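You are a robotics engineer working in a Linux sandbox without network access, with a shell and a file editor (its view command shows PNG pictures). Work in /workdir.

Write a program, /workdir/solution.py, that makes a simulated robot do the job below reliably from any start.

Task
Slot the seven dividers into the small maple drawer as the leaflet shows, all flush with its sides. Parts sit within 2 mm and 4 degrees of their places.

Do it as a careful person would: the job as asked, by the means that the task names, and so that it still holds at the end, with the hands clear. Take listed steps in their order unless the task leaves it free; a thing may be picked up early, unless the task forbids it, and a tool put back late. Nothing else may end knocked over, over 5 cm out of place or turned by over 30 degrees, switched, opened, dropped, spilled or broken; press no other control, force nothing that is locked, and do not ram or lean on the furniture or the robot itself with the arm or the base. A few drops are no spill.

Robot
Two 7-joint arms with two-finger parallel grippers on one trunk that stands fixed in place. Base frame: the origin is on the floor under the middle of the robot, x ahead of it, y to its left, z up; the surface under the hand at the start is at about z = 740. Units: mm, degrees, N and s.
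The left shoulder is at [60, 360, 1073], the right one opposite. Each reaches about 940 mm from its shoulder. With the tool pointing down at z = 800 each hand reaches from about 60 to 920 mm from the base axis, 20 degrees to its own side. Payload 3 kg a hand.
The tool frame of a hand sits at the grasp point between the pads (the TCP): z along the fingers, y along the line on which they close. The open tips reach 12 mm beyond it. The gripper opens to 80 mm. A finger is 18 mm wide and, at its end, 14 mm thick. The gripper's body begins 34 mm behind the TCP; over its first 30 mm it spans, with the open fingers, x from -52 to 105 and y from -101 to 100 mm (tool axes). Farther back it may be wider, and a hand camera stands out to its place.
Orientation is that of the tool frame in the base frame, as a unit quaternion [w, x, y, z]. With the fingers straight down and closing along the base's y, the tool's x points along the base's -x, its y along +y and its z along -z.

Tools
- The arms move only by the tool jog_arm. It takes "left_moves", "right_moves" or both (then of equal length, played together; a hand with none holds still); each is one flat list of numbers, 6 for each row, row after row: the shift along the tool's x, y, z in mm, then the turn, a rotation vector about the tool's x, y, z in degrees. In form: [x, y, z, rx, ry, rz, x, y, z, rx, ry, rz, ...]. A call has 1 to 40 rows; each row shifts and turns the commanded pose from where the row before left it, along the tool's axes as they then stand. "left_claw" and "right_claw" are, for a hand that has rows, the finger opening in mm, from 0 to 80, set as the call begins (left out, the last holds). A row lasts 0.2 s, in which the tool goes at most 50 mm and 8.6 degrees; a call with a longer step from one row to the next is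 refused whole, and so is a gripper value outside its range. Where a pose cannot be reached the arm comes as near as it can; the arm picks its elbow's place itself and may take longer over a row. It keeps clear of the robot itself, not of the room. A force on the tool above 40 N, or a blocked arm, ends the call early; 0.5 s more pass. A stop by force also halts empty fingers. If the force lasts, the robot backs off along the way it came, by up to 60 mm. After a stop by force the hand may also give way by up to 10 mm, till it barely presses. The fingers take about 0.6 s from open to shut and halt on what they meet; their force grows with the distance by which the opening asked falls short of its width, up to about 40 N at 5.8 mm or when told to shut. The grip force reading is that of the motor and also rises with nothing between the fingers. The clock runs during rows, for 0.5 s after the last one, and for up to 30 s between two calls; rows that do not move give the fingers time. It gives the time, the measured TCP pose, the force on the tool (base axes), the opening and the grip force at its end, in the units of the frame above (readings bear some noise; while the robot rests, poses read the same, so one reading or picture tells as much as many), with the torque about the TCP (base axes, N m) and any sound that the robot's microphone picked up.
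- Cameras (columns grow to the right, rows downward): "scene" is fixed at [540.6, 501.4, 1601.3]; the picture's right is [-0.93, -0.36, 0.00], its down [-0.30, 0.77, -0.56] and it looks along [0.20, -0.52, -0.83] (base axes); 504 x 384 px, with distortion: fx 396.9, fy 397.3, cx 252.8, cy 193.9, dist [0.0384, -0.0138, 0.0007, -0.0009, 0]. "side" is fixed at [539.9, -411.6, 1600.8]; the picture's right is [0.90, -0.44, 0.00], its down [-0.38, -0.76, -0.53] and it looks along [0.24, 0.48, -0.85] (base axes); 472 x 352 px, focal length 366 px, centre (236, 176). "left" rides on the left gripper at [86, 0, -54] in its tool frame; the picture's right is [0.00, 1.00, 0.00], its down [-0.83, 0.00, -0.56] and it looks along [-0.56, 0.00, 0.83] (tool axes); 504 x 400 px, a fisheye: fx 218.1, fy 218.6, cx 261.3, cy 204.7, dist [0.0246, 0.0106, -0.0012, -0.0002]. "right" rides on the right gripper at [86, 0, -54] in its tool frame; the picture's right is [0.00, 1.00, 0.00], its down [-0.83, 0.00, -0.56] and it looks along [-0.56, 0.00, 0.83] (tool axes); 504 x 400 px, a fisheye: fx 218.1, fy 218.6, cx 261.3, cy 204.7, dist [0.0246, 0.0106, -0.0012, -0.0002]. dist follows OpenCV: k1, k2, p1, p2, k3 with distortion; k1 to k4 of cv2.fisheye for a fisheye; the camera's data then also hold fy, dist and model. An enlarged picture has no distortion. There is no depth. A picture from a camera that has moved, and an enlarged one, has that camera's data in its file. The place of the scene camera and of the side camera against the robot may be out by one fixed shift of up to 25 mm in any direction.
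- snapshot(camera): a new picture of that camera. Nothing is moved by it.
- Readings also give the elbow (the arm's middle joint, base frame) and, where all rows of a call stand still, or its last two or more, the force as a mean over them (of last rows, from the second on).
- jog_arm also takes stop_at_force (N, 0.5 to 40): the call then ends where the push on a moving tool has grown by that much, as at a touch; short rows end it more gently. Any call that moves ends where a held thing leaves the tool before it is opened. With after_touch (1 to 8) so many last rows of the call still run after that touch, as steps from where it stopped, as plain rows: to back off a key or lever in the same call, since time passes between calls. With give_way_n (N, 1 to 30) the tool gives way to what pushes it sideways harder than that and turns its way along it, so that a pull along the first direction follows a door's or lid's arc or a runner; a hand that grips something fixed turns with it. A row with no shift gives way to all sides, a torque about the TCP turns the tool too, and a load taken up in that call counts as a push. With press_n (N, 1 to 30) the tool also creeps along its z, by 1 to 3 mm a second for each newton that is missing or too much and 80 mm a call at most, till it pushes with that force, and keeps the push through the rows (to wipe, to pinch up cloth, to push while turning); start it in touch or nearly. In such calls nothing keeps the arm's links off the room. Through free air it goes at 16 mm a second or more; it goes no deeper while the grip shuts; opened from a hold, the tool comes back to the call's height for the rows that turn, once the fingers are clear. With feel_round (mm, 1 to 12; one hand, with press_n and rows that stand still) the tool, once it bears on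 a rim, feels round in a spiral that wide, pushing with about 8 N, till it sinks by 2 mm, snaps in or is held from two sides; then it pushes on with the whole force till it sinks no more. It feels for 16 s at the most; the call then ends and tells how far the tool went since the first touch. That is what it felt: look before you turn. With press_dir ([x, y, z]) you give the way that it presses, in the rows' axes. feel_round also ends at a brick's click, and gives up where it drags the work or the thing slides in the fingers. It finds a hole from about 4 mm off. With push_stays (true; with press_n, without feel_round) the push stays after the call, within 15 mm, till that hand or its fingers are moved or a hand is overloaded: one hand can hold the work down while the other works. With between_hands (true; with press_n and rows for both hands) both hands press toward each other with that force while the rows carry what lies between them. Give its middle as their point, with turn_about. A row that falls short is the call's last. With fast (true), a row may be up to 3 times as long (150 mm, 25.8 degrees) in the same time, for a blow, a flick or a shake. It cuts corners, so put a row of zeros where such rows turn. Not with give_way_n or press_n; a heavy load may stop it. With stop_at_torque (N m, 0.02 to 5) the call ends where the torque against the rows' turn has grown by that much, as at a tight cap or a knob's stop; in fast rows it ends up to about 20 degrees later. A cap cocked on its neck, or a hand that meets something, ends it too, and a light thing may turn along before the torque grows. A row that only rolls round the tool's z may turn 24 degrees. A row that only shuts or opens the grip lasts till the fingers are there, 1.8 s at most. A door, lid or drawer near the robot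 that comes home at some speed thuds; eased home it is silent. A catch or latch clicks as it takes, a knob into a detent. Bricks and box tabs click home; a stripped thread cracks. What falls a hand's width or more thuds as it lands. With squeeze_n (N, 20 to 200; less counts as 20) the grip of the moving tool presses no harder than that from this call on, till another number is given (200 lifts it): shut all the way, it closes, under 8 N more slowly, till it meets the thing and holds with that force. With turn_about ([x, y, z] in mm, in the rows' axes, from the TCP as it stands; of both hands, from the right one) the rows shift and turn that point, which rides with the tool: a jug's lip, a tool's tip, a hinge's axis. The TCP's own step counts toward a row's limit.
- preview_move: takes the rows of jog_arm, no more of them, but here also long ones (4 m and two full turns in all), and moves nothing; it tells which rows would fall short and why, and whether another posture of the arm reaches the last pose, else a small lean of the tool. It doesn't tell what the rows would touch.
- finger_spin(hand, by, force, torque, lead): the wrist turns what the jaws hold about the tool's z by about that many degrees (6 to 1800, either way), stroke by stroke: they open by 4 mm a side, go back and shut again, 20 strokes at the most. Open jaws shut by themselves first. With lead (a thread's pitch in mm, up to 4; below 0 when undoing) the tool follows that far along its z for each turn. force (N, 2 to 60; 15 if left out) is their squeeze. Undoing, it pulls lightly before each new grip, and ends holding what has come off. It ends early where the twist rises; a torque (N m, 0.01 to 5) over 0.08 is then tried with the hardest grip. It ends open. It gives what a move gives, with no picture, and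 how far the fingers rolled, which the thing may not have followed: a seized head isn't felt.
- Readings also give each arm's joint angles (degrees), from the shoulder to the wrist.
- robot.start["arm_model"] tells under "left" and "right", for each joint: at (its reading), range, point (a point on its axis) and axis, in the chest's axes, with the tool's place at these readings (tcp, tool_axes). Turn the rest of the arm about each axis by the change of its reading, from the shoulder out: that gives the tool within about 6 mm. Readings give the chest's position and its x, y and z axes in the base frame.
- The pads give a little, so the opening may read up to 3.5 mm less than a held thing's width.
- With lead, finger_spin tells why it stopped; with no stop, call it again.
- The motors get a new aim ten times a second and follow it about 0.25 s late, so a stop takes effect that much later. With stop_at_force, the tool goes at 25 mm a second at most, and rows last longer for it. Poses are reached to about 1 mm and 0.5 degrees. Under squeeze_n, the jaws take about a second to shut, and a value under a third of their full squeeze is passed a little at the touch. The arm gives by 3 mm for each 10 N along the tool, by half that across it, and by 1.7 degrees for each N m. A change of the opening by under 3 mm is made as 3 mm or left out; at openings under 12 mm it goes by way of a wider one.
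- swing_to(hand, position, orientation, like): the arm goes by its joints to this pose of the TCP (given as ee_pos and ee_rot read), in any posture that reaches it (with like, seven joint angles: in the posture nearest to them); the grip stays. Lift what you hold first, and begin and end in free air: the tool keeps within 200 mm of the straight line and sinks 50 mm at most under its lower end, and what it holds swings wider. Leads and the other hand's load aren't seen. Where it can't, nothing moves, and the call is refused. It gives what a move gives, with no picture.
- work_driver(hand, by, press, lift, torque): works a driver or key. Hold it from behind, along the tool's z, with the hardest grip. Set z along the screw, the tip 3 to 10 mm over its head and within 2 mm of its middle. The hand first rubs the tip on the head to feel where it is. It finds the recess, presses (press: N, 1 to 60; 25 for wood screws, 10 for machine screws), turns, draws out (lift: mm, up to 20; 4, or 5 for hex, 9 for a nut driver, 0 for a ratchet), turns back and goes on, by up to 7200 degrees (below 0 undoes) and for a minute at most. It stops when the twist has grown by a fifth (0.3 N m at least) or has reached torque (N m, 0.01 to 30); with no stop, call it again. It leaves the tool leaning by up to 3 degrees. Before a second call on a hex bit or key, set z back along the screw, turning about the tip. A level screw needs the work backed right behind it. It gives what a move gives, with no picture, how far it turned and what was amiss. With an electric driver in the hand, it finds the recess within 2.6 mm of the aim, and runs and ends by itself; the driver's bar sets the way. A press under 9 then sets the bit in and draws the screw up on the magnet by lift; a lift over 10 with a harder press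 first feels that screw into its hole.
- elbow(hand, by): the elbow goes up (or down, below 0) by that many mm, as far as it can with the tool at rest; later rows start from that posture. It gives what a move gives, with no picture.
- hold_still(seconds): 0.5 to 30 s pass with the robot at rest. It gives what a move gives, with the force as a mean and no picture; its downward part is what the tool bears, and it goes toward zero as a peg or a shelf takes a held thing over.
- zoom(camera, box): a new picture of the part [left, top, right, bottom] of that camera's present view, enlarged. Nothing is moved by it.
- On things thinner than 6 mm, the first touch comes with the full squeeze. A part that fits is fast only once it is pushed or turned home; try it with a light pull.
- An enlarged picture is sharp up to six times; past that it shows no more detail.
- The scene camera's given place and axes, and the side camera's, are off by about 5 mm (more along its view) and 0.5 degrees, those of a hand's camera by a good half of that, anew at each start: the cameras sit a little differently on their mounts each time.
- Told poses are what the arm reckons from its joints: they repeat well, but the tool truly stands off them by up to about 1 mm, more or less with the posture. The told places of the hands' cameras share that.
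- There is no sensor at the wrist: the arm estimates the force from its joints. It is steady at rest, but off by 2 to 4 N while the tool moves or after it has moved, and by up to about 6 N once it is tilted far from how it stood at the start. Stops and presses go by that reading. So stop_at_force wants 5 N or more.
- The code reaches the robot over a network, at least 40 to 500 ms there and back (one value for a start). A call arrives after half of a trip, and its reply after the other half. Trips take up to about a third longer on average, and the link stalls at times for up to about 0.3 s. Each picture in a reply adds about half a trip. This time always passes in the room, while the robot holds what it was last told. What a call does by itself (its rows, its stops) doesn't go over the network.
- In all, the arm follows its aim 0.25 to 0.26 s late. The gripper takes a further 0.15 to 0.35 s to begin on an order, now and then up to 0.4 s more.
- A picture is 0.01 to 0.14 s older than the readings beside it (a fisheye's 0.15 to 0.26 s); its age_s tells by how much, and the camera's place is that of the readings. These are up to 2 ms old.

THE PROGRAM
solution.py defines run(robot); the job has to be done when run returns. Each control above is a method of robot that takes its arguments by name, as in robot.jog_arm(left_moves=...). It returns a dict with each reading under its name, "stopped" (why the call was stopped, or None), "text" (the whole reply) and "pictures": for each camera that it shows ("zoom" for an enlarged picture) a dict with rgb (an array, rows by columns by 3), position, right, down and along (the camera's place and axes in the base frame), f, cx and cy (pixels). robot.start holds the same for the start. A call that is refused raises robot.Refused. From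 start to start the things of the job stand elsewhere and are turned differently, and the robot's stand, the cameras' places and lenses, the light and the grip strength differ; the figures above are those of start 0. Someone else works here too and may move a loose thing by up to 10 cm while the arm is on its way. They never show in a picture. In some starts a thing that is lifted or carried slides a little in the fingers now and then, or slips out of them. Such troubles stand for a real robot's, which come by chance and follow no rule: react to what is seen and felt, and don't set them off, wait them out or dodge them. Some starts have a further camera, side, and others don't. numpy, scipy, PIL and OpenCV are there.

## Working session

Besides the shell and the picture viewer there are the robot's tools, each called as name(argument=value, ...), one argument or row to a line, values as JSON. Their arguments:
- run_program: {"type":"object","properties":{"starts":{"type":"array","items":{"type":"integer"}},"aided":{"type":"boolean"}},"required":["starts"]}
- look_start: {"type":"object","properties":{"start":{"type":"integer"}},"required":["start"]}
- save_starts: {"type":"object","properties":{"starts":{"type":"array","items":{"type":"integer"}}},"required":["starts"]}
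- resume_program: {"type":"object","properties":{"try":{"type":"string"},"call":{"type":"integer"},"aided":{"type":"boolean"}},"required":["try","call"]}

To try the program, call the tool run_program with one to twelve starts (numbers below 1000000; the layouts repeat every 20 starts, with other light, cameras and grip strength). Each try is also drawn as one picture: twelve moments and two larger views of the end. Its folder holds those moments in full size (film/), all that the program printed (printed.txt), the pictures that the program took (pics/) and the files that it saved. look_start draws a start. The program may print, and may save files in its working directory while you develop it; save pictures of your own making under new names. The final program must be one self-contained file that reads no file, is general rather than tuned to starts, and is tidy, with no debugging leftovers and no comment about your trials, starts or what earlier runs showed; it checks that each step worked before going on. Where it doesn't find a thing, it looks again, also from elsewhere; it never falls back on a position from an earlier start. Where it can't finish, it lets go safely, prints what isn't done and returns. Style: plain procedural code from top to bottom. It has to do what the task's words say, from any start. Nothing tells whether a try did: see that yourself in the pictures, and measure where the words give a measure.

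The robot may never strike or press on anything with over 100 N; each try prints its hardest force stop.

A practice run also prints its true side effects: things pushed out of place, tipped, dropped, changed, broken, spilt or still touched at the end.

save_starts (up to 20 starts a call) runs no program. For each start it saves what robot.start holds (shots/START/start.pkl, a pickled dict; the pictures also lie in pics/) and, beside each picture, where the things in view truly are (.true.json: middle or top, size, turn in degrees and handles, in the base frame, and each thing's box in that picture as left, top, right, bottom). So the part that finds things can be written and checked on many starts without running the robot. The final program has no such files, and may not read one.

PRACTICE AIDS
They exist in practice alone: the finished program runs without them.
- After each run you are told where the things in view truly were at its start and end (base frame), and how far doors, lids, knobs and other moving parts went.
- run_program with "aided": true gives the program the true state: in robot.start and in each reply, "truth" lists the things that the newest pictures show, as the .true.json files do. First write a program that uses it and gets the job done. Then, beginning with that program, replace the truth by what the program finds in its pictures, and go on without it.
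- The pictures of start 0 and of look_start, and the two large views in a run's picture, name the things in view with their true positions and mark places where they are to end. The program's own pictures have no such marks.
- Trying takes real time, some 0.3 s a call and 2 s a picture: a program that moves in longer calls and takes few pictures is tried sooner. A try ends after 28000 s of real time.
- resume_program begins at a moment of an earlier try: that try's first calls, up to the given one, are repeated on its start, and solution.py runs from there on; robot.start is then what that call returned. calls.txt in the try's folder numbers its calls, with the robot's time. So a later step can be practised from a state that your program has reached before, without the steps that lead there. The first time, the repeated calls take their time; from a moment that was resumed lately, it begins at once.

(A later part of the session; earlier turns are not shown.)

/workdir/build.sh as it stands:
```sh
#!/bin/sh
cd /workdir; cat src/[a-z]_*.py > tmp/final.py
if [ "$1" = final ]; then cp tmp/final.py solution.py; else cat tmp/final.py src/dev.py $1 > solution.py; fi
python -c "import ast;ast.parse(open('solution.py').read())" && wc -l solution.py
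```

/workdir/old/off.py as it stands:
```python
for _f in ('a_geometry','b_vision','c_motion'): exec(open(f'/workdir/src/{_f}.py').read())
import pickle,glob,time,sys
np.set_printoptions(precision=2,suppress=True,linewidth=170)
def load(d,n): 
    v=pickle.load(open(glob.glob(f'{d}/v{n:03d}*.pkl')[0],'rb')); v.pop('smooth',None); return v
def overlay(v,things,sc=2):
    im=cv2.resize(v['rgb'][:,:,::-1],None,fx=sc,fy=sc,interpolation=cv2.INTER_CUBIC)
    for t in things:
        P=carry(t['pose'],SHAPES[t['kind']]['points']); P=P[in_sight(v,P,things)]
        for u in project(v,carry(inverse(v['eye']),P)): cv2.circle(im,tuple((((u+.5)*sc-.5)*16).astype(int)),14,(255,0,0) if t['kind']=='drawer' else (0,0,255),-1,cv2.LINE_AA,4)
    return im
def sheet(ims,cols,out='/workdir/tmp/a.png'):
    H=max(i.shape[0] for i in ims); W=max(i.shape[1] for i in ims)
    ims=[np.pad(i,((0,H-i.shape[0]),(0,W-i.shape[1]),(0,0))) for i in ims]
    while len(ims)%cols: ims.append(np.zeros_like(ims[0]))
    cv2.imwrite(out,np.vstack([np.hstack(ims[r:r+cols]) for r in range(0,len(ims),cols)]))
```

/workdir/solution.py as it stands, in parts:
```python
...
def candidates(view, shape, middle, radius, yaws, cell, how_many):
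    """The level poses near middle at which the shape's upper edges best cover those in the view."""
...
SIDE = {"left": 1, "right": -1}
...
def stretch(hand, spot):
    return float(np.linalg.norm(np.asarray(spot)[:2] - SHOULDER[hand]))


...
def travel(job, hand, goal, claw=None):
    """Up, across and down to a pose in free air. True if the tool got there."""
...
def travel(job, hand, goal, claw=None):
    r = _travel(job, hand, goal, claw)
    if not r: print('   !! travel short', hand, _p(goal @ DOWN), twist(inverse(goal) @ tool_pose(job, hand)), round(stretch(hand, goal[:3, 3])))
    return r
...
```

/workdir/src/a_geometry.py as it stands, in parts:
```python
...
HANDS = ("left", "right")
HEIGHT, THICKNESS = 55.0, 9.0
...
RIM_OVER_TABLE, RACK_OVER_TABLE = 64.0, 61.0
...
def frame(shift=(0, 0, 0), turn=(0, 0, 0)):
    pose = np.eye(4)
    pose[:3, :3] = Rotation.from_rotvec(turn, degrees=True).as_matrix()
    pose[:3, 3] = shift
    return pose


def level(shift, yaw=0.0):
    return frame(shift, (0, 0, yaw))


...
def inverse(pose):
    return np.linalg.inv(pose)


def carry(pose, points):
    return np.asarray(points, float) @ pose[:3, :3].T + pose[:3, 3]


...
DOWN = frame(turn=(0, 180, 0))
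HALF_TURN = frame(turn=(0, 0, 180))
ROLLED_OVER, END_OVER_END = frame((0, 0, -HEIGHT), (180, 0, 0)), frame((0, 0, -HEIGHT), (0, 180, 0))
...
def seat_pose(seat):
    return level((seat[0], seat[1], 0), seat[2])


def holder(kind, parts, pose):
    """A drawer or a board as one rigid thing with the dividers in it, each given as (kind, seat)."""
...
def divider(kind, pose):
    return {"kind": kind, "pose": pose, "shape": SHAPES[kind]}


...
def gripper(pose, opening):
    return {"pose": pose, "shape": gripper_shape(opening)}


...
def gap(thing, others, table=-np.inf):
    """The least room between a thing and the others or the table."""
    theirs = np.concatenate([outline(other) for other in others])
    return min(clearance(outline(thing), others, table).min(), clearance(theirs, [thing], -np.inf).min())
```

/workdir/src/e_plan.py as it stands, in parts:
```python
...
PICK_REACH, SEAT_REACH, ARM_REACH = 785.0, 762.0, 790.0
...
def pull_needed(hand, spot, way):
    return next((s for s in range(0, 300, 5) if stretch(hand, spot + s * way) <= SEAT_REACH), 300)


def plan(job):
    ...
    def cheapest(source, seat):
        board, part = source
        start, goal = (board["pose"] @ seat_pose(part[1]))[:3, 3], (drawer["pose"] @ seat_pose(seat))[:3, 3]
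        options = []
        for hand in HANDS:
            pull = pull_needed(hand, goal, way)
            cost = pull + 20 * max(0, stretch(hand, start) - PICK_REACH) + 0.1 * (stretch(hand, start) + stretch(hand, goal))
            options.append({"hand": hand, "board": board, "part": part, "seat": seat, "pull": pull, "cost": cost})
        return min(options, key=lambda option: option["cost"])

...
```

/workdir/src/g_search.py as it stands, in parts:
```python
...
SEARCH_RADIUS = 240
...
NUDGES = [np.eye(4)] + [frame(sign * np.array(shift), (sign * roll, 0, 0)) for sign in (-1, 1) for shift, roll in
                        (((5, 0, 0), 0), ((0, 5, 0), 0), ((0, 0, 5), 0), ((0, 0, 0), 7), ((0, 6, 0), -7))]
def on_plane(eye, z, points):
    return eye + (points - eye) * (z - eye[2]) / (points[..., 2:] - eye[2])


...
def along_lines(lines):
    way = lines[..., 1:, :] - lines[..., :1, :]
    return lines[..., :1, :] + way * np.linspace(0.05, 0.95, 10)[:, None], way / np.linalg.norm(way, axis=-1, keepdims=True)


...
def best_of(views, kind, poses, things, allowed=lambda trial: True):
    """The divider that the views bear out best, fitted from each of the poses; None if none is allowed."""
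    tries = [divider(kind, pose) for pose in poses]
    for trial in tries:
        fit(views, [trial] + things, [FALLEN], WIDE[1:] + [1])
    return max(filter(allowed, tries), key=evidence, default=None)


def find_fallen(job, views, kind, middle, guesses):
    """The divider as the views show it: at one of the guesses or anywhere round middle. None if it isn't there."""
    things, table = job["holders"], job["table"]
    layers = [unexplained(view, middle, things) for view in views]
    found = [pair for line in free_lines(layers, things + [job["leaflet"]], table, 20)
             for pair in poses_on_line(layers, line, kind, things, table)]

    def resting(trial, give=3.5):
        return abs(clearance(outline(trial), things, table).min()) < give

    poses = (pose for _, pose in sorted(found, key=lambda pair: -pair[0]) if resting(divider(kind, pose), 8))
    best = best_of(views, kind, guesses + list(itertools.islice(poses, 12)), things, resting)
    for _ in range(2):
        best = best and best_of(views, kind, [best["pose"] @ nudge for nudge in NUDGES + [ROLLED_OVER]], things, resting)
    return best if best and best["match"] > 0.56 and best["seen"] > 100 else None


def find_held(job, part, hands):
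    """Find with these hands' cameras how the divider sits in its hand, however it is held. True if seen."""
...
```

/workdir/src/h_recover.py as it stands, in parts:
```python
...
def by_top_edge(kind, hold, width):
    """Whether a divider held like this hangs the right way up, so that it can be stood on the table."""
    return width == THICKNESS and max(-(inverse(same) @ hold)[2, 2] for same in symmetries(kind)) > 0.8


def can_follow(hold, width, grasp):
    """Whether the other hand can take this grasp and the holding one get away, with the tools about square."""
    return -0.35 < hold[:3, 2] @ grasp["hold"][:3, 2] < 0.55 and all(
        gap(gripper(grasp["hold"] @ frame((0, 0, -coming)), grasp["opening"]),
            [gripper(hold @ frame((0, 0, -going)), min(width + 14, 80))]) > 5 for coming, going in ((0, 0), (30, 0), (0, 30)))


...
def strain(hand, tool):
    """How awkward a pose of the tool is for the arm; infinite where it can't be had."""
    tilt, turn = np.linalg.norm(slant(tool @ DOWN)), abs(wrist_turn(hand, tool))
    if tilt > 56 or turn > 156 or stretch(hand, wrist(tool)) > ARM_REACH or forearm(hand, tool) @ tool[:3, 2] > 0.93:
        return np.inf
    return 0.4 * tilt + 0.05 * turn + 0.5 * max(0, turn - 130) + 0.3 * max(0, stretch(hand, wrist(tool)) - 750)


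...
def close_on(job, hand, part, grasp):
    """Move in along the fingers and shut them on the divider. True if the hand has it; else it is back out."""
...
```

```bash
cd /workdir && cat src/h_recover.py src/dev.py src/x11.py src/t_grasp.py t_grasp.py 2>/dev/null
```

```text
# ---------------------------------------------------------------- picking a divider up and getting it upright

SWING_HEIGHT = 290.0


@functools.cache
def grasps(kind):
    """Ways to take a divider: the tool in its frame as the fingers close ("tool") and once it has settled ("hold")."""
    half, found = HALF_LENGTH[kind], []
    along, flat = (0, -24, 24) if kind == "short" else (0, -24, 24, -78, 78, -105, 105), (0, 5, 8.5, 11)
    sides = [(frame(turn=(turn, 0, 0)), THICKNESS, along, [HEIGHT / 2 - GRIP_DEPTH]) for turn in (0, 180)]
    for turn in (90, -90):
        sides += [(frame(turn=(0, turn, 0)), THICKNESS, (0, -17, 17), [half - GRIP_DEPTH]),
                  (frame(turn=(turn, 0, 0)), HEIGHT, along, flat)]
        if kind == "short":
            sides.append((frame(turn=(turn, 0, 0)) @ level((0, 0, 0), 90), 2 * half, (0, -14, 14), flat))
    for side, width, shifts, heights in sides:
        by_faces = width == THICKNESS
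        jaws = [(0, 28), (0, 16), (-15, 28), (15, 28), (-30, 40), (30, 40)] if by_faces else \
               [(0, min(width + 14, 80)), (0, width + 5)]
        for shift, height, tilt, turn in itertools.product(shifts, heights, range(-45, 46, 15), (0, 180)):
            hold = frame((0, 0, -HEIGHT / 2)) @ side @ frame((shift, 0, height), (0, tilt, 0)) @ level((0, 0, 0), turn) @ DOWN
            for roll, opening in jaws:
                cost = 0.4 * abs(tilt) + abs(roll) + 0.1 * abs(hold[0, 3]) + (0 if by_faces else 1.5 * height)
                found.append({"hold": hold, "tool": hold @ frame(turn=(roll, 0, 0)), "width": width, "opening": opening,
                              "cost": cost + 10 * (opening < width + 8) + 30 * (by_faces and (shift, tilt) != (0, 0)),
                              "plain": (tilt, roll, height, opening) == (0, 0, heights[0], jaws[0][1])})
    return sorted(found, key=lambda grasp: grasp["cost"])


def by_top_edge(kind, hold, width):
    """Whether a divider held like this hangs the right way up, so that it can be stood on the table."""
    return width == THICKNESS and max(-(inverse(same) @ hold)[2, 2] for same in symmetries(kind)) > 0.8


def can_follow(hold, width, grasp):
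    """Whether the other hand can take this grasp and the holding one get away, with the tools about square."""
    return -0.35 < hold[:3, 2] @ grasp["hold"][:3, 2] < 0.55 and all(
        gap(gripper(grasp["hold"] @ frame((0, 0, -coming)), grasp["opening"]),
            [gripper(hold @ frame((0, 0, -going)), min(width + 14, 80))]) > 5 for coming, going in ((0, 0), (30, 0), (0, 30)))


def hand_overs(kind, hold, width, most=2):
    """The fewest grasps that, taking over in turn, end by the top edge. None if there are none."""
    if by_top_edge(kind, hold, width):
        return []
    for more in range(most):
        for grasp in grasps(kind):
            if grasp["plain"] and (more or by_top_edge(kind, grasp["hold"], grasp["width"])) and can_follow(hold, width, grasp):
                rest = hand_overs(kind, grasp["hold"], grasp["width"], more)
                if rest is not None:
                    return [grasp] + rest
    return None


def strain(hand, tool):
    """How awkward a pose of the tool is for the arm; infinite where it can't be had."""
    tilt, turn = np.linalg.norm(slant(tool @ DOWN)), abs(wrist_turn(hand, tool))
    if tilt > 56 or turn > 156 or stretch(hand, wrist(tool)) > ARM_REACH or forearm(hand, tool) @ tool[:3, 2] > 0.93:
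        return np.inf
    return 0.4 * tilt + 0.05 * turn + 0.5 * max(0, turn - 130) + 0.3 * max(0, stretch(hand, wrist(tool)) - 750)


def choose_grasp(job, part):
    """The hand and the grasp that get a lying divider up and upright with the least ado, or None."""
    kind, things, best = part["kind"], job["holders"] + [job["leaflet"], part], (np.inf, None)
    way = pull_direction(job)
    options = [grasp for grasp in grasps(kind) if (part["pose"] @ grasp["tool"])[2, 2] < -0.6]
    corners = [carry(part["pose"] @ grasp["tool"], list(itertools.chain(*(itertools.product(*box) for box in
                                                                          gripper_boxes(grasp["opening"])))))
               for grasp in options]
    for grasp in itertools.compress(options, clearance(np.array(corners), things, job["table"]).min(1) > 0.5):
        tool = part["pose"] @ grasp["tool"]
        cost = grasp["cost"] + 40 * sum(np.linalg.norm(tool[:3] - tried[:3]) < 12 for tried in part["tried"])
        least = cost + min(strain(hand, tool) for hand in HANDS) + 60 * (not by_top_edge(kind, grasp["hold"], grasp["width"]))
        if least >= best[0]:
            continue
        room = min(gap(gripper(tool @ frame((0, 0, -back)), grasp["opening"]), things, job["table"]) for back in (0, 20, 50))
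        passes = hand_overs(kind, grasp["hold"], grasp["width"]) if room > 0.5 else None
        for n, hand in enumerate(HANDS if passes is not None else ()):
            last = HANDS[(n + len(passes)) % 2]
            grip = best_reading_of(job, last, kind, part["seat"], inverse(([grasp] + passes)[-1]["hold"] @ DOWN))
            at_seat = tool_at_seat(job, part["seat"], grip)
            total = (cost + strain(hand, tool) + 6 * max(0, 3 - room) + sum(60 + later["cost"] for later in passes)
                     + 0.1 * pull_needed(last, at_seat[:3, 3], way) + 0.15 * wrist_cost(last, at_seat))
            best = min(best, (total, (hand, grasp)), key=lambda option: option[0])
    return best[1]


def close_on(job, hand, part, grasp):
    """Move in along the fingers and shut them on the divider. True if the hand has it; else it is back out."""
    tool = part["pose"] @ grasp["tool"]
    move(job, hand, tool @ frame((0, 0, -26)))
    move(job, hand, tool, tool, step=4, stop_at_force=8)
    if np.linalg.norm(job["aim"][hand][:3, 3] - tool[:3, 3]) < 5:
        set_grip(job, hand, 0)
        if holding(job, hand, grasp["width"]):
            short_of = np.linalg.norm(job["aim"][hand][:3, 3] - tool[:3, 3])
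            part.update(hand=hand, width=grasp["width"], failures=0,
                        grip=inverse(grasp["hold"] @ frame((0, 0, -short_of)) @ DOWN))
            return True
        set_grip(job, hand, grasp["opening"])
    move(job, hand, tool @ frame((0, 0, -70)))
    return False


def swing_clear(job, hand):
    """Raise the hand, without turning it, till whatever it holds can swing freely."""
    high = job["aim"][hand].copy()
    high[2, 3] = max(high[2, 3], job["table"] + SWING_HEIGHT)
    high[:3, 3] += within_reach(hand, wrist(high), 730) - wrist(high)
    move(job, hand, raised(job["aim"][hand], max(0, job["table"] + TRAVEL_HEIGHT - job["aim"][hand][2, 3])), high)


def pick_up(job, part):
    """Pick up a divider from where it was seen to lie. False if there is no way to grasp it."""
    choice = choose_grasp(job, part)
    if choice is None:
        return False
    hand, grasp = choice
    take_turn(job, hand)
    tool = part["pose"] @ grasp["tool"]
    back = tool @ frame((0, 0, -70))
    travel(job, hand, raised(back, max(0, job["table"] + 220 - back[2, 3])), claw=grasp["opening"])
    if travel(job, hand, back) and close_on(job, hand, part, grasp):
        if move(job, hand, raised(job["aim"][hand], 62), step=5, stop_at_force=25) and part["hand"]:
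            set_grip(job, hand, grasp["opening"])
            move(job, hand, job["aim"][hand] @ frame((0, 0, -70)))
    if part["hand"] is None:
        part["tried"].append(tool)
    swing_clear(job, hand)
    return True


def meeting(job, holds):
    """Where the divider is to be for two hands with these holds, each leaning to its own side."""
    left, right = holds["left"][:3, 2], holds["right"][:3, 2]
    pose = np.eye(4)
    pose[:3, :3] = Rotation.align_vectors([(0, 0, -1), (0, -1, 0)], [left + right, left - right])[0].as_matrix()
    pose = pose @ frame(-(holds["left"][:3, 3] + holds["right"][:3, 3]) / 2)
    spot = (np.clip(job["leaflet"]["pose"][0, 3] - 270, 470, 620), 0, job["table"] + SWING_HEIGHT)
    return min((level(spot, yaw) @ pose for yaw in (0, -12, 12, -24, 24)),
               key=lambda pose: sum(strain(hand, pose @ holds[hand]) for hand in HANDS))


def hand_over(job, part):
    """Let the other hand take the divider, a step nearer to hanging upright. False if it stays as it was."""
    giver, taker, width = part["hand"], other_hand(part["hand"]), part["width"]
    for _ in range(3):
        hold = inverse(part["grip"]) @ DOWN
        passes = hand_overs(part["kind"], hold, width)
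        if not passes:
            return passes is not None
        grasp = passes[0]
        place = meeting(job, {giver: hold, taker: grasp["hold"]})
        travel(job, giver, place @ hold)
        if part["hand"] is None:
            return True
        travel(job, taker, place @ grasp["hold"] @ frame((0, 0, -170)), claw=grasp["opening"])
        if (travel(job, taker, place @ grasp["hold"] @ frame((0, 0, -80))) and part["hand"] and find_held(job, part, HANDS)
                and can_follow(inverse(part["grip"]) @ DOWN, width, grasp) and close_on(job, taker, part, grasp)):
            set_grip(job, giver, min(width + 14, 80))
        spare = giver if part["hand"] == taker else taker
        move(job, spare, job["aim"][spare] @ frame((0, 0, -110)))
        park(job, spare)
        job["working"] = other_hand(spare)
        if part["hand"] != giver:
            return True
    return False


def put_aside(job, part):
    """Set the held divider on the bare table beyond the hand's own board, upright if it hangs so, and let go."""
    hand, kind = part["hand"], part["kind"]
    grip = best_reading_of(job, hand, kind, part["seat"], part["grip"])
    spot = upright(job["boards"][HANDS.index(hand)]["pose"]) @ frame((-70, 150 * SIDE[hand], 0))
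    lean_by = inverse(grip) if by_top_edge(kind, inverse(grip) @ DOWN, part["width"]) else np.eye(4)
    tool = min((spot @ turn @ lean_by @ DOWN for turn in (np.eye(4), HALF_TURN)), key=lambda pose: strain(hand, pose))
    tool = raised(tool, job["table"] - outline(divider(kind, tool @ DOWN @ grip))[:, 2].min())
    for height in (job["table"] + TRAVEL_HEIGHT - tool[2, 3], 25):
        if part["hand"]:
            travel(job, hand, raised(tool, max(height, 25)))
    if part["hand"]:
        move(job, hand, raised(tool, -14), step=3, stop_at_force=8)
        let_go(job, hand, part["width"])


# ---- development only
import pickle as _pk, time as _time
np.set_printoptions(precision=2, suppress=True, linewidth=200)
_count = [0]; _J = [None]
_take_view = take_view
def take_view(job, hand, box=None):
    v = _take_view(job, hand, box); _count[0] += 1; _J[0] = job
    _pk.dump({k: x for k, x in v.items() if k != 'smooth'}, open(f"v{_count[0]:03d}.pkl", "wb"))
    return v
def _p(pose): return twist(upright(pose))[[0, 1, 2, 5]]
_calls = [0]
_jog = jog
def jog(job, hand, poses, claw=None, **o):
    r = _jog(job, hand, poses, claw, **o)
    if r: print(f"   !! t={job['reply']['t']} {hand} {r[:150]} F {reading(job,hand,'contact_force')} w {reading(job,hand,'grip_width')} at {reading(job,hand,'ee_pos')}")
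    return r
_travel = travel
def travel(job, hand, goal, claw=None):
    r = _travel(job, hand, goal, claw)
    if not r: print('   !! travel short', hand, _p(goal @ DOWN), twist(inverse(goal) @ tool_pose(job, hand)), round(stretch(hand, goal[:3, 3])))
    return r
_best_fit = best_fit; _last = {}
def best_fit(view, thing, poses, others, spread):
    r = _best_fit(view, thing, poses, others, spread); _last.update(r, n=len(poses))
    if spread is LOOSE: print(f"   v{_count[0]} sight {r['match']:.2f}/{r['seen']} {_p(r['pose'])}")
    return r
_recognise = recognise
def recognise(job, view, thing, radius=130, held=()):
    old = thing['pose']; r = _recognise(job, view, thing, radius, held); d = twist(inverse(upright(old)) @ upright(_last['pose']))
    _last['text'] = f"{thing['kind']} {_last['match']:.2f}/{_last['seen']}{' searched' if _last['n']>1 else ''} d {d[[0,1,2,5]]}"
    if not held or not r or abs(d).max() > 4: print(f"   v{_count[0]} t={job['reply']['t']} {view['hand']} {'' if r else '!! NOT '}seen {_last['text']} at {_p(_last['pose'])}{' !! MOVED' if abs(d).max()>8 else ''}")
    return r
_calibrate = calibrate
def calibrate(job, hand):
    r = _calibrate(job, hand)
    print('calibrate', hand, twist(inverse(job['mount'][hand]) @ job['lens'][hand]), r and (_p(r['pose']), round(r['match'], 2)))
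    return r
_fit = fit; _fits = []
def fit(views, things, spreads, reaches, shifts=()):
    r = _fit(views, things, spreads, reaches, shifts); _fits.append(things[0]); del _fits[:-400]
    if spreads[0] is STANDING: print(f"   v{_count[0]} standing {things[0]['kind']} {things[0]['match']:.2f}/{things[0]['seen']} {r[0]}")
    return r
_find_in_hand = find_in_hand
def find_in_hand(views, part, others, slides):
    g = part['grip']; del _fits[:]; r = _find_in_hand(views, part, others, slides); b = max(_fits, key=lambda t: t['score'])
    _pk.dump((part['kind'], g, part['grip'], slides, [(o['kind'], o['parts'], o['pose']) for o in others]), open(f"h{_count[0]:03d}.pkl", "wb"))
    t = twist(part['grip'] @ level((0, 0, 0), 180 * (part['grip'][0, 0] < 0)))
    part['text'] = f"grip {t[[0,1,2,4,5]]} m {b['match']:.2f} s {b['score']:.2f}{' !! SLID' if np.linalg.norm((part['grip']-g)[:3,3])>1 else ''}"
    return r
_seat = [None]
_check_held = check_held
def check_held(job, hand, part, slides=(0,)):
    r = _check_held(job, hand, part, slides); place = job['drawer']['pose'] @ _seat[0]; L = HALF_LENGTH[part['kind']]
    e = carry(inverse(place) @ part['pose'], [[-L, 0, -55], [L, 0, -55]])
    print(f"   {'H' if len(slides)>1 else ' '} v{_count[0]} t={job['reply']['t']} {'!! FAIL ' if r is None else ''}x {e[:,0].mean():.1f} y {e[:,1].round(1)} z {e[:,2].round(1)} F {(place[:3,:3].T@reading(job,hand,'contact_force')).round(1)} | {part.get('text')} | {_last.get('text')} | miss {twist(inverse(job['aim'][hand])@tool_pose(job,hand)).round(1)}")
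    return r
_slot_in = slot_in
def slot_in(job, hand, part):
    _seat[0] = seat_pose(part['seat'])
    return _slot_in(job, hand, part)
_take = take
def take(job, step):
    print(f"== t={job['reply']['t']} {step['hand']} {step['part']} -> {step['seat']} turn {hand_turn(job, step)} pull {step['pull']} cpu {_time.process_time():.0f}")
    r = _take(job, step)
    print('   taken' if r and r['hand'] else '   !! not taken', reading(job, step['hand'], 'grip_width'), reading(job, step['hand'], 'grip_force'), r and 'grip' in r and twist(r['grip']))
    return r
_shove = shove
def shove(job, hand, contact, claw, shift):
    print('== shove', hand, contact, shift); r = _shove(job, hand, contact, claw, shift); print('   shoved', r, job['pulled'], _p(job['drawer']['pose']))
    return r
_enter = enter; _stats = {'enter': 0, 'entered': 0}
def enter(job, hand, part, seat, effort):
    r = _enter(job, hand, part, seat, effort); _stats['enter'] += 1; _stats['entered'] += r is not None
    if r is None: print('   !! entry failed', part['kind'], effort)
    return r
def _t(job): return f"t={job['reply']['t']} v{_count[0]} call {_calls[0]}"
def _jt(job, h): return reading(job, h, 'joint angles').round().astype(int).tolist()
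_look_at_seat = look_at_seat
def look_at_seat(job, hand, part):
    del _fits[:]; r = _look_at_seat(job, hand, part); b = max([f for f in _fits if f['kind'] != 'drawer'] or _fits, key=lambda t: t['score'])
    d = twist(inverse(job['drawer']['pose'] @ seat_pose(part['seat'])) @ part['pose']); ok = r and seated(job, part)
    print(f"   {'' if ok else '!! NOT '}seat-check {_t(job)} {part['kind']} m {b['match']:.2f} s {b['score']:.2f} n {b['seen']} d {d} drawer {_last.get('text')}")
    return r
_search = search
def search(job, hand, part):
    print(f"!! search {_t(job)} {hand} {part['kind']} last {twist(part['pose'])}"); _dump(job, 'S'); _stats['search'] = _stats.get('search', 0) + 1
    r = _search(job, hand, part); print(f"   found {r} {_t(job)} {twist(part['pose'])} seated {seated(job, part)} rel seat {twist(inverse(job['drawer']['pose'] @ seat_pose(part['seat'])) @ part['pose'])}"); _dump(job, 'F')
    return r
_find_fallen = find_fallen
def find_fallen(job, views, kind, middle, guesses):
    r = _find_fallen(job, views, kind, middle, guesses); print('   find_fallen', r and (round(r['match'], 2), r['seen']), [(h['kind'], round(h['match'], 2), h['seen']) for h in job['holders'] if 'match' in h])
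    return r
def _g(g): return f"w {g['width']} open {g['opening']} cost {g['cost']:.0f} hold at {g['hold'][:3,3]} z {g['hold'][:3,2]} x {g['hold'][:3,0]}"
_choose_grasp = choose_grasp
def choose_grasp(job, part):
    r = _choose_grasp(job, part); print('   choice', r and (r[0], _g(r[1]), 'passes', len(hand_overs(part['kind'], r[1]['hold'], r[1]['width']))))
    return r
_close_on = close_on
def close_on(job, hand, part, grasp):
    r = _close_on(job, hand, part, grasp); print(f"   {'' if r else '!! NOT '}closed {_t(job)} {hand} {_g(grasp)} reads {reading(job, hand, 'grip_width')} F {reading(job, hand, 'contact_force')} J {_jt(job, hand)}")
    if _PICS: job['robot'].snapshot(camera='scene')
    return r
_find_held = find_held
def find_held(job, part, hands):
    g = part['grip']; r = _find_held(job, part, hands); b = max(_fits[-11:], key=evidence); _dump(job, 'G', old=g)
    print(f"   {'' if r else '!! NOT '}find_held {_t(job)} m {b['match']:.2f}/{b['seen']} change {twist(inverse(g) @ part['grip'])}")
    return r
_hand_over = hand_over
def hand_over(job, part):
    print(f"!! hand_over {_t(job)} {part['hand']}"); r = _hand_over(job, part); print(f"   handed {r} {part['hand']} {_t(job)} J {_jt(job, 'left')} {_jt(job, 'right')}")
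    return r
_put_aside = put_aside
def put_aside(job, part):
    h = part['hand']; print(f"!! put_aside {_t(job)} {h} grip {twist(part['grip'])} failures {part['failures']}"); _put_aside(job, part); print(f"   aside {twist(part['pose'])} J {_jt(job, h)}")
_PICS = False
class _Counting:
    def __init__(self, robot): self.robot = robot
    def __getattr__(self, name):
        a = getattr(self.robot, name)
        if name in ('start', 'Refused'): return a
        def call(**k): _calls[0] += 1; return a(**k)
        return call
_run = run
def run(robot):
    t = _time.time()
    try: _run(_Counting(robot))
    finally:
        for c in ('scene',): robot.snapshot(camera=c)
        print('#' * 2600); print('stats', _stats, 'real', round(_time.time() - t), 'cpu', round(_time.process_time()))
def _dump(job, name, **more): _pk.dump({**{k: v for k, v in job.items() if k not in ('robot', 'reply')}, **more}, open(f"{name}{_count[0]:03d}.pkl", "wb"))
_R = {}
_slot_in9 = slot_in
def slot_in(job, hand, part):
    if not _R:
        _R['rng'] = rng = np.random.default_rng(int(abs(job['drawer']['pose'][0, 3] * 1000))); _R['k'] = set(rng.choice(7, 2, replace=False).tolist()); print('DROPS AT', _R['k'])
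    rng = _R['rng']; n = len(job['drawer']['parts']); seat = seat_pose(part['seat'])
    if n not in _R['k']: return _slot_in9(job, hand, part)
    _R['k'].discard(n)
    goal = held_at(part, upright(job['drawer']['pose']) @ seat, 2, 0, 0, 28, 36, lean(job, hand, seat) * ROLL)
    here, top = job['aim'][hand], job['table'] + TRAVEL_HEIGHT; goals = [raised(p, top - p[2, 3]) for p in (here, goal)] + [goal]; poses = []
    for a, b in zip([here] + goals, goals): poses += way_between(hand, a, b, 40) + [b]
    u = rng.uniform(); i = int(rng.integers(1, len(poses) - 2)) if u < .75 else len(poses)
    if u > .9: poses.append(raised(goal, -rng.uniform(5, 24))); i += 1
    if not jog(job, hand, poses[:i]):
        print('!! DROP', part['kind'], round(u, 2), i, len(poses), _t(job))
        if not jog(job, hand, (poses[i:] + poses[-1:] * 5)[:4], claw=14): set_grip(job, hand, 0)
    return False
_M = {}
def _displace(thing, rng):
    a = rng.uniform(90, 270) * np.pi / 180; d = rng.uniform(30, 100); yaw = rng.uniform(-20, 20)
    thing['pose'] = frame((d * np.cos(a), d * np.sin(a), 0)) @ thing['pose'] @ level((0, 0, 0), yaw); print('!! FAKE MOVE', thing['kind'], round(d * np.cos(a)), round(d * np.sin(a)), round(yaw))
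_take11 = take
def take(job, step):
    if not _M:
        _M['rng'] = rng = np.random.default_rng(int(abs(job['drawer']['pose'][1, 3] * 1000))); _M['b'], _M['d'] = int(rng.integers(7)), int(rng.integers(7))
    if len(job['drawer']['parts']) == _M['b']: _M['b'] = -1; _displace(step['board'], _M['rng'])
    return _take11(job, step)
_slot_in11 = slot_in
def slot_in(job, hand, part):
    if len(job['drawer']['parts']) == _M['d'] and _M['d'] not in _R.get('k', [_M['d']]): _M['d'] = -1; _displace(job['drawer'], _M['rng'])
    return _slot_in11(job, hand, part)
_park11 = park
def park(job, hand):
    j = _jt(job, hand); _park11(job, hand); r = job['reply']
    if 'swing' in r.get('text', '') or abs(j[2]) > 40: print('!! park', hand, j, '->', _jt(job, hand), r.get('stopped'), reading(job, hand, 'ee_pos'), _t(job))
from off import *
from t_drops import drops
R=pickle.load(open('tmp/fallen.pkl','rb')); D=drops()
for i,(kind,pose,things,table,hand) in R.items():
    if sys.argv[1:] and str(i) not in sys.argv[1:]: continue
    J=D[i][2]; J['holders']=[holder(k,p,q) for k,p,q in things[:3]]; J['drawer']=J['holders'][0]; J['boards']=J['holders'][1:]; J['leaflet']=leaflet_zone({'pose':frame(-J['pulled'])@J['drawer']['pose']})
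    part=dict(divider(kind,pose),seat=J['step']['seat'],tried=[]); t=time.time(); c=choose_grasp(J,part)
    f=lambda g:f"[w{g['width']:.0f} o{g['opening']:.0f} at {g['hold'][:3,3].round()} z {g['hold'][:3,2].round(1)} c{g['cost']:.0f}]"
    if c is None: print(i,kind,f'{time.time()-t:.1f}s NONE',pose[2,:3].round(2)); continue
    h,g=c; ps=hand_overs(kind,g['hold'],g['width']); tool=pose@g['tool']
    print(i,kind,f'{time.time()-t:.1f}s',h,f(g),'tilt',round(np.linalg.norm(slant(tool@DOWN))),'room',round(gap(gripper(tool,g['opening']),J['holders'],table),1),'->',*map(f,ps),end=' ')
    if ps:
        holds={h:g['hold'],HANDS[1-HANDS.index(h)]:ps[0]['hold']}; m=meeting(J,holds); print('wt',[round(wrist_turn(k,m@holds[k])) for k in HANDS],[round(strain(k,m@holds[k]),0) for k in HANDS],end='')
    print()
```

```bash
cd /workdir && ./build.sh final && python lint.py; cat lint.py; awk 'length>120' solution.py | wc -l; ls runs | tail -15; ls runs/018_start88 | grep -v '^v[0-9]' | grep -v '^h[0-9]'
```

```text
1462 solution.py
unused local solid cells
unused local divider_shape gap
unused local board_shape lit
unused local candidates view
unused local candidates radius
unused local candidates flat
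unused local travel top
unused local travel far
unused local surroundings thing
unused local sight_drawer middle
unused local sight_drawer yaws
unused local sightings_of_drawer best
unused local misfit fix
unused local misfit mean
unused local pull_direction foot
unused local plan cheapest
unused local plan kind
unused local plan empty
unused local enter tilt
unused local poses_on_line rolls
unused local poses_on_line wide
unused local lambda trial
unused local best_of kind
unused local find_fallen middle
unused local find_held pads
unused {'divider_shape'}
long lines [729, 1218, 1236, 1245, 1271, 1397, 1462]
import ast, builtins, sys, symtable
src = open('tmp/final.py').read(); top = symtable.symtable(src, 'f', 'exec'); defined = {s.get_name() for s in top.get_symbols() if s.is_assigned() or s.is_imported() or s.is_namespace()}
used = set()
def walk(t):
    for s in t.get_symbols():
        if s.is_referenced() and (s.is_global() or t is top):
            used.add(s.get_name())
            if s.get_name() not in defined and not hasattr(builtins, s.get_name()): print('UNDEFINED', t.get_name(), s.get_name())
        elif t is not top and s.is_local() and not s.is_referenced() and not s.get_name().startswith(('_', '.')) and not any(s.get_name() in c.get_identifiers() for c in t.get_children()): print('unused local', t.get_name(), s.get_name())
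    for c in t.get_children(): walk(c)
walk(top); print('unused', defined - used - {'run'}); print('long lines', [n + 1 for n, l in enumerate(src.splitlines()) if len(l) > 125])
19
017_start77
017_start78
017_start79
018_start80
018_start81
018_start82
018_start83
018_start84
018_start85
018_start86
018_start87
018_start88
018_start92
018_start94
018_start97
F021.pkl
F065.pkl
S016.pkl
S060.pkl
calls.txt
film
film.png
pics
printed.txt
solution.py
```

View /workdir/runs/018_start88/film.png

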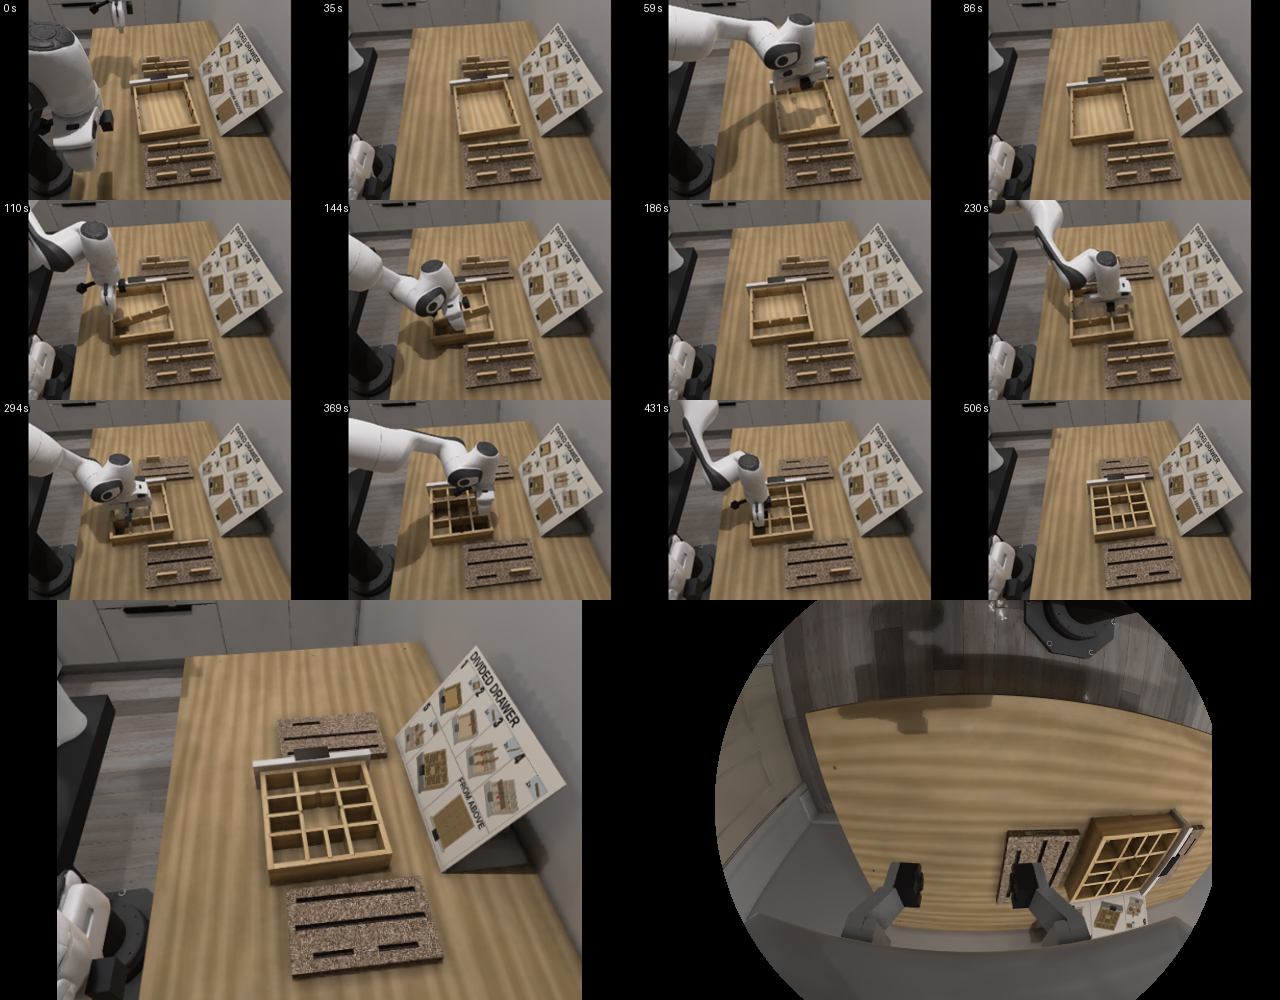

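```bash
cd /workdir && awk 'length>120 {print FILENAME":"FNR": "length": "$0}' src/[a-z]_*.py; cat rep.sh; cat off.py
```

```text
src/a_geometry.py:193: 121:     return [np.eye(4)] + {"long": [END_OVER_END], "short": [HALF_TURN, END_OVER_END, ROLLED_OVER]}.get(kind, [HALF_TURN])
src/d_find.py:56: 125:     guesses = [guess for rise in rises for guess in candidates(view, drawer["shape"], middle + (0, 0, rise), 24, yaws, 2, 2)]
src/d_find.py:91: 123:             gaps = [carry(view["eye"] @ fix @ inverse(view["eye"]) @ seen["pose"], corners) - mean for view, seen in pairs]
src/e_plan.py:21: 126:         room = min((abs(carry(inverse(board["pose"]), swept)[:, :2]) - (137.5, 82.5)).max(1).min() for board in job["boards"])
src/e_plan.py:40: 125:             cost = pull + 20 * max(0, stretch(hand, start) - PICK_REACH) + 0.1 * (stretch(hand, start) + stretch(hand, goal))
src/f_work.py:57: 123:     part = dict(divider(kind, board["pose"] @ seat_pose(slot)), hand=None, seat=step["seat"], rack=(board, slot), tried=[])
src/g_search.py:39: 122:         spots = np.clip(on_plane(layer["eye"], layer["z"], points)[..., :2] - layer["corner"] + 0.5, 0, 2 * SEARCH_RADIUS)
src/g_search.py:48: 124:     return lines[..., :1, :] + way * np.linspace(0.05, 0.95, 10)[:, None], way / np.linalg.norm(way, axis=-1, keepdims=True)
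src/g_search.py:60: 124:         share = (normals @ (second["eye"] - first["eye"]))[:, None, None] / (np.einsum("mk,nek->mne", normals, rays) + 1e-9)
src/g_search.py:68: 124:         if len(best) < how_many and all(np.linalg.norm(np.cross(line - other[0], along_lines(other)[1]), axis=1).max() > 3.5
src/g_search.py:120: 121:         best = best and best_of(views, kind, [best["pose"] @ nudge for nudge in NUDGES + [ROLLED_OVER]], things, resting)
src/h_recover.py:24: 126:             hold = frame((0, 0, -HEIGHT / 2)) @ side @ frame((shift, 0, height), (0, tilt, 0)) @ level((0, 0, 0), turn) @ DOWN
src/h_recover.py:42: 126:             [gripper(hold @ frame((0, 0, -going)), min(width + 14, 80))]) > 5 for coming, going in ((0, 0), (30, 0), (0, 30)))
src/h_recover.py:51: 128:             if grasp["plain"] and (more or by_top_edge(kind, grasp["hold"], grasp["width"])) and can_follow(hold, width, grasp):
src/h_recover.py:77: 126:         least = cost + min(strain(hand, tool) for hand in HANDS) + 60 * (not by_top_edge(kind, grasp["hold"], grasp["width"]))
src/h_recover.py:80: 125:         room = min(gap(gripper(tool @ frame((0, 0, -back)), grasp["opening"]), things, job["table"]) for back in (0, 20, 50))
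src/h_recover.py:162: 123:         if (travel(job, taker, place @ grasp["hold"] @ frame((0, 0, -80))) and part["hand"] and find_held(job, part, HANDS)
src/z_run.py:16: 126:         job["boards"].append(holder(f"{hand} board", parts, level((x, y + 270 * SIDE[hand], job["table"] + RACK_OVER_TABLE))))
src/z_run.py:81: 128:     print(f"Not done: these dividers are not in the drawer: {', '.join(missing)}." if missing else "All seven dividers are in.")
#!/bin/sh
for d in /workdir/runs/$1_start*; do echo "=== $d"; grep -E '!!|found|choice|closed|find_held|handed|aside|^A |^The |Not done|DROPS|Error|refused' $d/printed.txt | grep -vE '^   v(6|12) .*board .* MOVED|^   H v.*SLID' | cut -c1-${2:-230}; done
import glob
for _f in sorted(glob.glob('/workdir/src/[a-z]_*.py')): exec(open(_f).read())
import pickle,glob,time,sys
np.set_printoptions(precision=2,suppress=True,linewidth=170)
def load(d,n): 
    v=pickle.load(open(glob.glob(f'{d}/v{n:03d}*.pkl')[0],'rb')); v['smooth']=cv2.GaussianBlur(v['rgb'].astype(np.float32),(0,0),0.6); return v
def overlay(v,things,sc=2):
    im=cv2.resize(v['rgb'][:,:,::-1],None,fx=sc,fy=sc,interpolation=cv2.INTER_CUBIC)
    for t in things:
        P=carry(t['pose'],t['shape']['points']); P=P[in_sight(v,P,things)]
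        for u in project(v,carry(inverse(v['eye']),P)): cv2.circle(im,tuple((((u+.5)*sc-.5)*16).astype(int)),14,(255,0,0) if t['kind']=='drawer' else (0,0,255),-1,cv2.LINE_AA,4)
    return im
def sheet(ims,cols,out='/workdir/tmp/a.png'):
    H=max(i.shape[0] for i in ims); W=max(i.shape[1] for i in ims)
    ims=[np.pad(i,((0,H-i.shape[0]),(0,W-i.shape[1]),(0,0))) for i in ims]
    while len(ims)%cols: ims.append(np.zeros_like(ims[0]))
    cv2.imwrite(out,np.vstack([np.hstack(ims[r:r+cols]) for r in range(0,len(ims),cols)]))
```

```bash
cd /workdir && cp -r src old/src_before_tidy && python - <<'E'
import re
def sub(f, a, b):
    s = open('src/' + f).read()
    assert s.count(a) == 1, (f, a, s.count(a))
    open('src/' + f, 'w').write(s.replace(a, b))
sub('a_geometry.py', '''    return [np.eye(4)] + {"long": [END_OVER_END], "short": [HALF_TURN, END_OVER_END, ROLLED_OVER]}.get(kind, [HALF_TURN])
''', '''    turns = {"long": [END_OVER_END], "short": [HALF_TURN, END_OVER_END, ROLLED_OVER]}
    return [np.eye(4)] + turns.get(kind, [HALF_TURN])
''')
sub('d_find.py', '''    guesses = [guess for rise in rises for guess in candidates(view, drawer["shape"], middle + (0, 0, rise), 24, yaws, 2, 2)]
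''', '''    guesses = [guess for rise in rises
               for guess in candidates(view, drawer["shape"], middle + (0, 0, rise), 24, yaws, 2, 2)]
''')
sub('d_find.py', '''            gaps = [carry(view["eye"] @ fix @ inverse(view["eye"]) @ seen["pose"], corners) - mean for view, seen in pairs]
''', '''            gaps = [carry(view["eye"] @ fix @ inverse(view["eye"]) @ seen["pose"], corners) - mean
                    for view, seen in pairs]
''')
sub('e_plan.py', '''        room = min((abs(carry(inverse(board["pose"]), swept)[:, :2]) - (137.5, 82.5)).max(1).min() for board in job["boards"])
''', '''        room = min((abs(carry(inverse(board["pose"]), swept)[:, :2]) - (137.5, 82.5)).max(1).min()
                   for board in job["boards"])
''')
sub('e_plan.py', '''            pull = pull_needed(hand, goal, way)
            cost = pull + 20 * max(0, stretch(hand, start) - PICK_REACH) + 0.1 * (stretch(hand, start) + stretch(hand, goal))
''', '''            pull, to_pick = pull_needed(hand, goal, way), stretch(hand, start)
            cost = pull + 20 * max(0, to_pick - PICK_REACH) + 0.1 * (to_pick + stretch(hand, goal))
''')
sub('f_work.py', '''    part = dict(divider(kind, board["pose"] @ seat_pose(slot)), hand=None, seat=step["seat"], rack=(board, slot), tried=[])
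''', '''    part = divider(kind, board["pose"] @ seat_pose(slot))
    part.update(hand=None, seat=step["seat"], rack=(board, slot), tried=[])
''')
sub('g_search.py', '''        spots = np.clip(on_plane(layer["eye"], layer["z"], points)[..., :2] - layer["corner"] + 0.5, 0, 2 * SEARCH_RADIUS)
        edge = layer["edges"][spots[..., 0].astype(int), spots[..., 1].astype(int)]
''', '''        spots = on_plane(layer["eye"], layer["z"], points)[..., :2] - layer["corner"]
        spots = np.clip(spots + 0.5, 0, 2 * SEARCH_RADIUS).astype(int)
        edge = layer["edges"][spots[..., 0], spots[..., 1]]
''')
sub('g_search.py', '''    return lines[..., :1, :] + way * np.linspace(0.05, 0.95, 10)[:, None], way / np.linalg.norm(way, axis=-1, keepdims=True)
''', '''    points = lines[..., :1, :] + way * np.linspace(0.05, 0.95, 10)[:, None]
    return points, way / np.linalg.norm(way, axis=-1, keepdims=True)
''')
sub('g_search.py', '''        share = (normals @ (second["eye"] - first["eye"]))[:, None, None] / (np.einsum("mk,nek->mne", normals, rays) + 1e-9)
''', '''        apart = normals @ (second["eye"] - first["eye"])
        share = apart[:, None, None] / (np.einsum("mk,nek->mne", normals, rays) + 1e-9)
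''')
sub('g_search.py', '''        if len(best) < how_many and all(np.linalg.norm(np.cross(line - other[0], along_lines(other)[1]), axis=1).max() > 3.5
                                        for other in best):
''', '''        apart = (np.linalg.norm(np.cross(line - other[0], along_lines(other)[1]), axis=1).max() for other in best)
        if len(best) < how_many and all(distance > 3.5 for distance in apart):
''')
sub('g_search.py', '''    for _ in range(2):
        best = best and best_of(views, kind, [best["pose"] @ nudge for nudge in NUDGES + [ROLLED_OVER]], things, resting)
''', '''    for nudges in [NUDGES + [ROLLED_OVER]] * 2:
        best = best and best_of(views, kind, [best["pose"] @ nudge for nudge in nudges], things, resting)
''')
sub('h_recover.py', '''            hold = frame((0, 0, -HEIGHT / 2)) @ side @ frame((shift, 0, height), (0, tilt, 0)) @ level((0, 0, 0), turn) @ DOWN
''', '''            pads = frame((0, 0, -HEIGHT / 2)) @ side @ frame((shift, 0, height), (0, tilt, 0))
            hold = pads @ level((0, 0, 0), turn) @ DOWN
''')
sub('h_recover.py', '''            [gripper(hold @ frame((0, 0, -going)), min(width + 14, 80))]) > 5 for coming, going in ((0, 0), (30, 0), (0, 30)))
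''', '''            [gripper(hold @ frame((0, 0, -going)), min(width + 14, 80))]) > 5
        for coming, going in ((0, 0), (30, 0), (0, 30)))
''')
sub('h_recover.py', '''            if grasp["plain"] and (more or by_top_edge(kind, grasp["hold"], grasp["width"])) and can_follow(hold, width, grasp):
''', '''            if (grasp["plain"] and (more or by_top_edge(kind, grasp["hold"], grasp["width"]))
                    and can_follow(hold, width, grasp)):
''')
sub('h_recover.py', '''        least = cost + min(strain(hand, tool) for hand in HANDS) + 60 * (not by_top_edge(kind, grasp["hold"], grasp["width"]))
        if least >= best[0]:
            continue
        room = min(gap(gripper(tool @ frame((0, 0, -back)), grasp["opening"]), things, job["table"]) for back in (0, 20, 50))
''', '''        least = cost + min(strain(hand, tool) for hand in HANDS)
        if least + 60 * (not by_top_edge(kind, grasp["hold"], grasp["width"])) >= best[0]:
            continue
        room = min(gap(gripper(tool @ frame((0, 0, -back)), grasp["opening"]), things, job["table"])
                   for back in (0, 20, 50))
''')
sub('h_recover.py', '''        if (travel(job, taker, place @ grasp["hold"] @ frame((0, 0, -80))) and part["hand"] and find_held(job, part, HANDS)
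                and can_follow(inverse(part["grip"]) @ DOWN, width, grasp) and close_on(job, taker, part, grasp)):
''', '''        if (travel(job, taker, place @ grasp["hold"] @ frame((0, 0, -80))) and part["hand"]
                and find_held(job, part, HANDS) and can_follow(inverse(part["grip"]) @ DOWN, width, grasp)
                and close_on(job, taker, part, grasp)):
''')
sub('z_run.py', '''        job["boards"].append(holder(f"{hand} board", parts, level((x, y + 270 * SIDE[hand], job["table"] + RACK_OVER_TABLE))))
''', '''        beside = level((x, y + 270 * SIDE[hand], job["table"] + RACK_OVER_TABLE))
        job["boards"].append(holder(f"{hand} board", parts, beside))
''')
sub('z_run.py', '''    print(f"Not done: these dividers are not in the drawer: {', '.join(missing)}." if missing else "All seven dividers are in.")
''', '''    if missing:
        print(f"Not done: these dividers are not in the drawer: {', '.join(missing)}.")
    else:
        print("All seven dividers are in.")
''')
E
./build.sh final && python lint.py | grep -v 'unused local'; awk 'length>120' solution.py | wc -l
```

```text
1479 solution.py
unused {'divider_shape'}
long lines []
0
```

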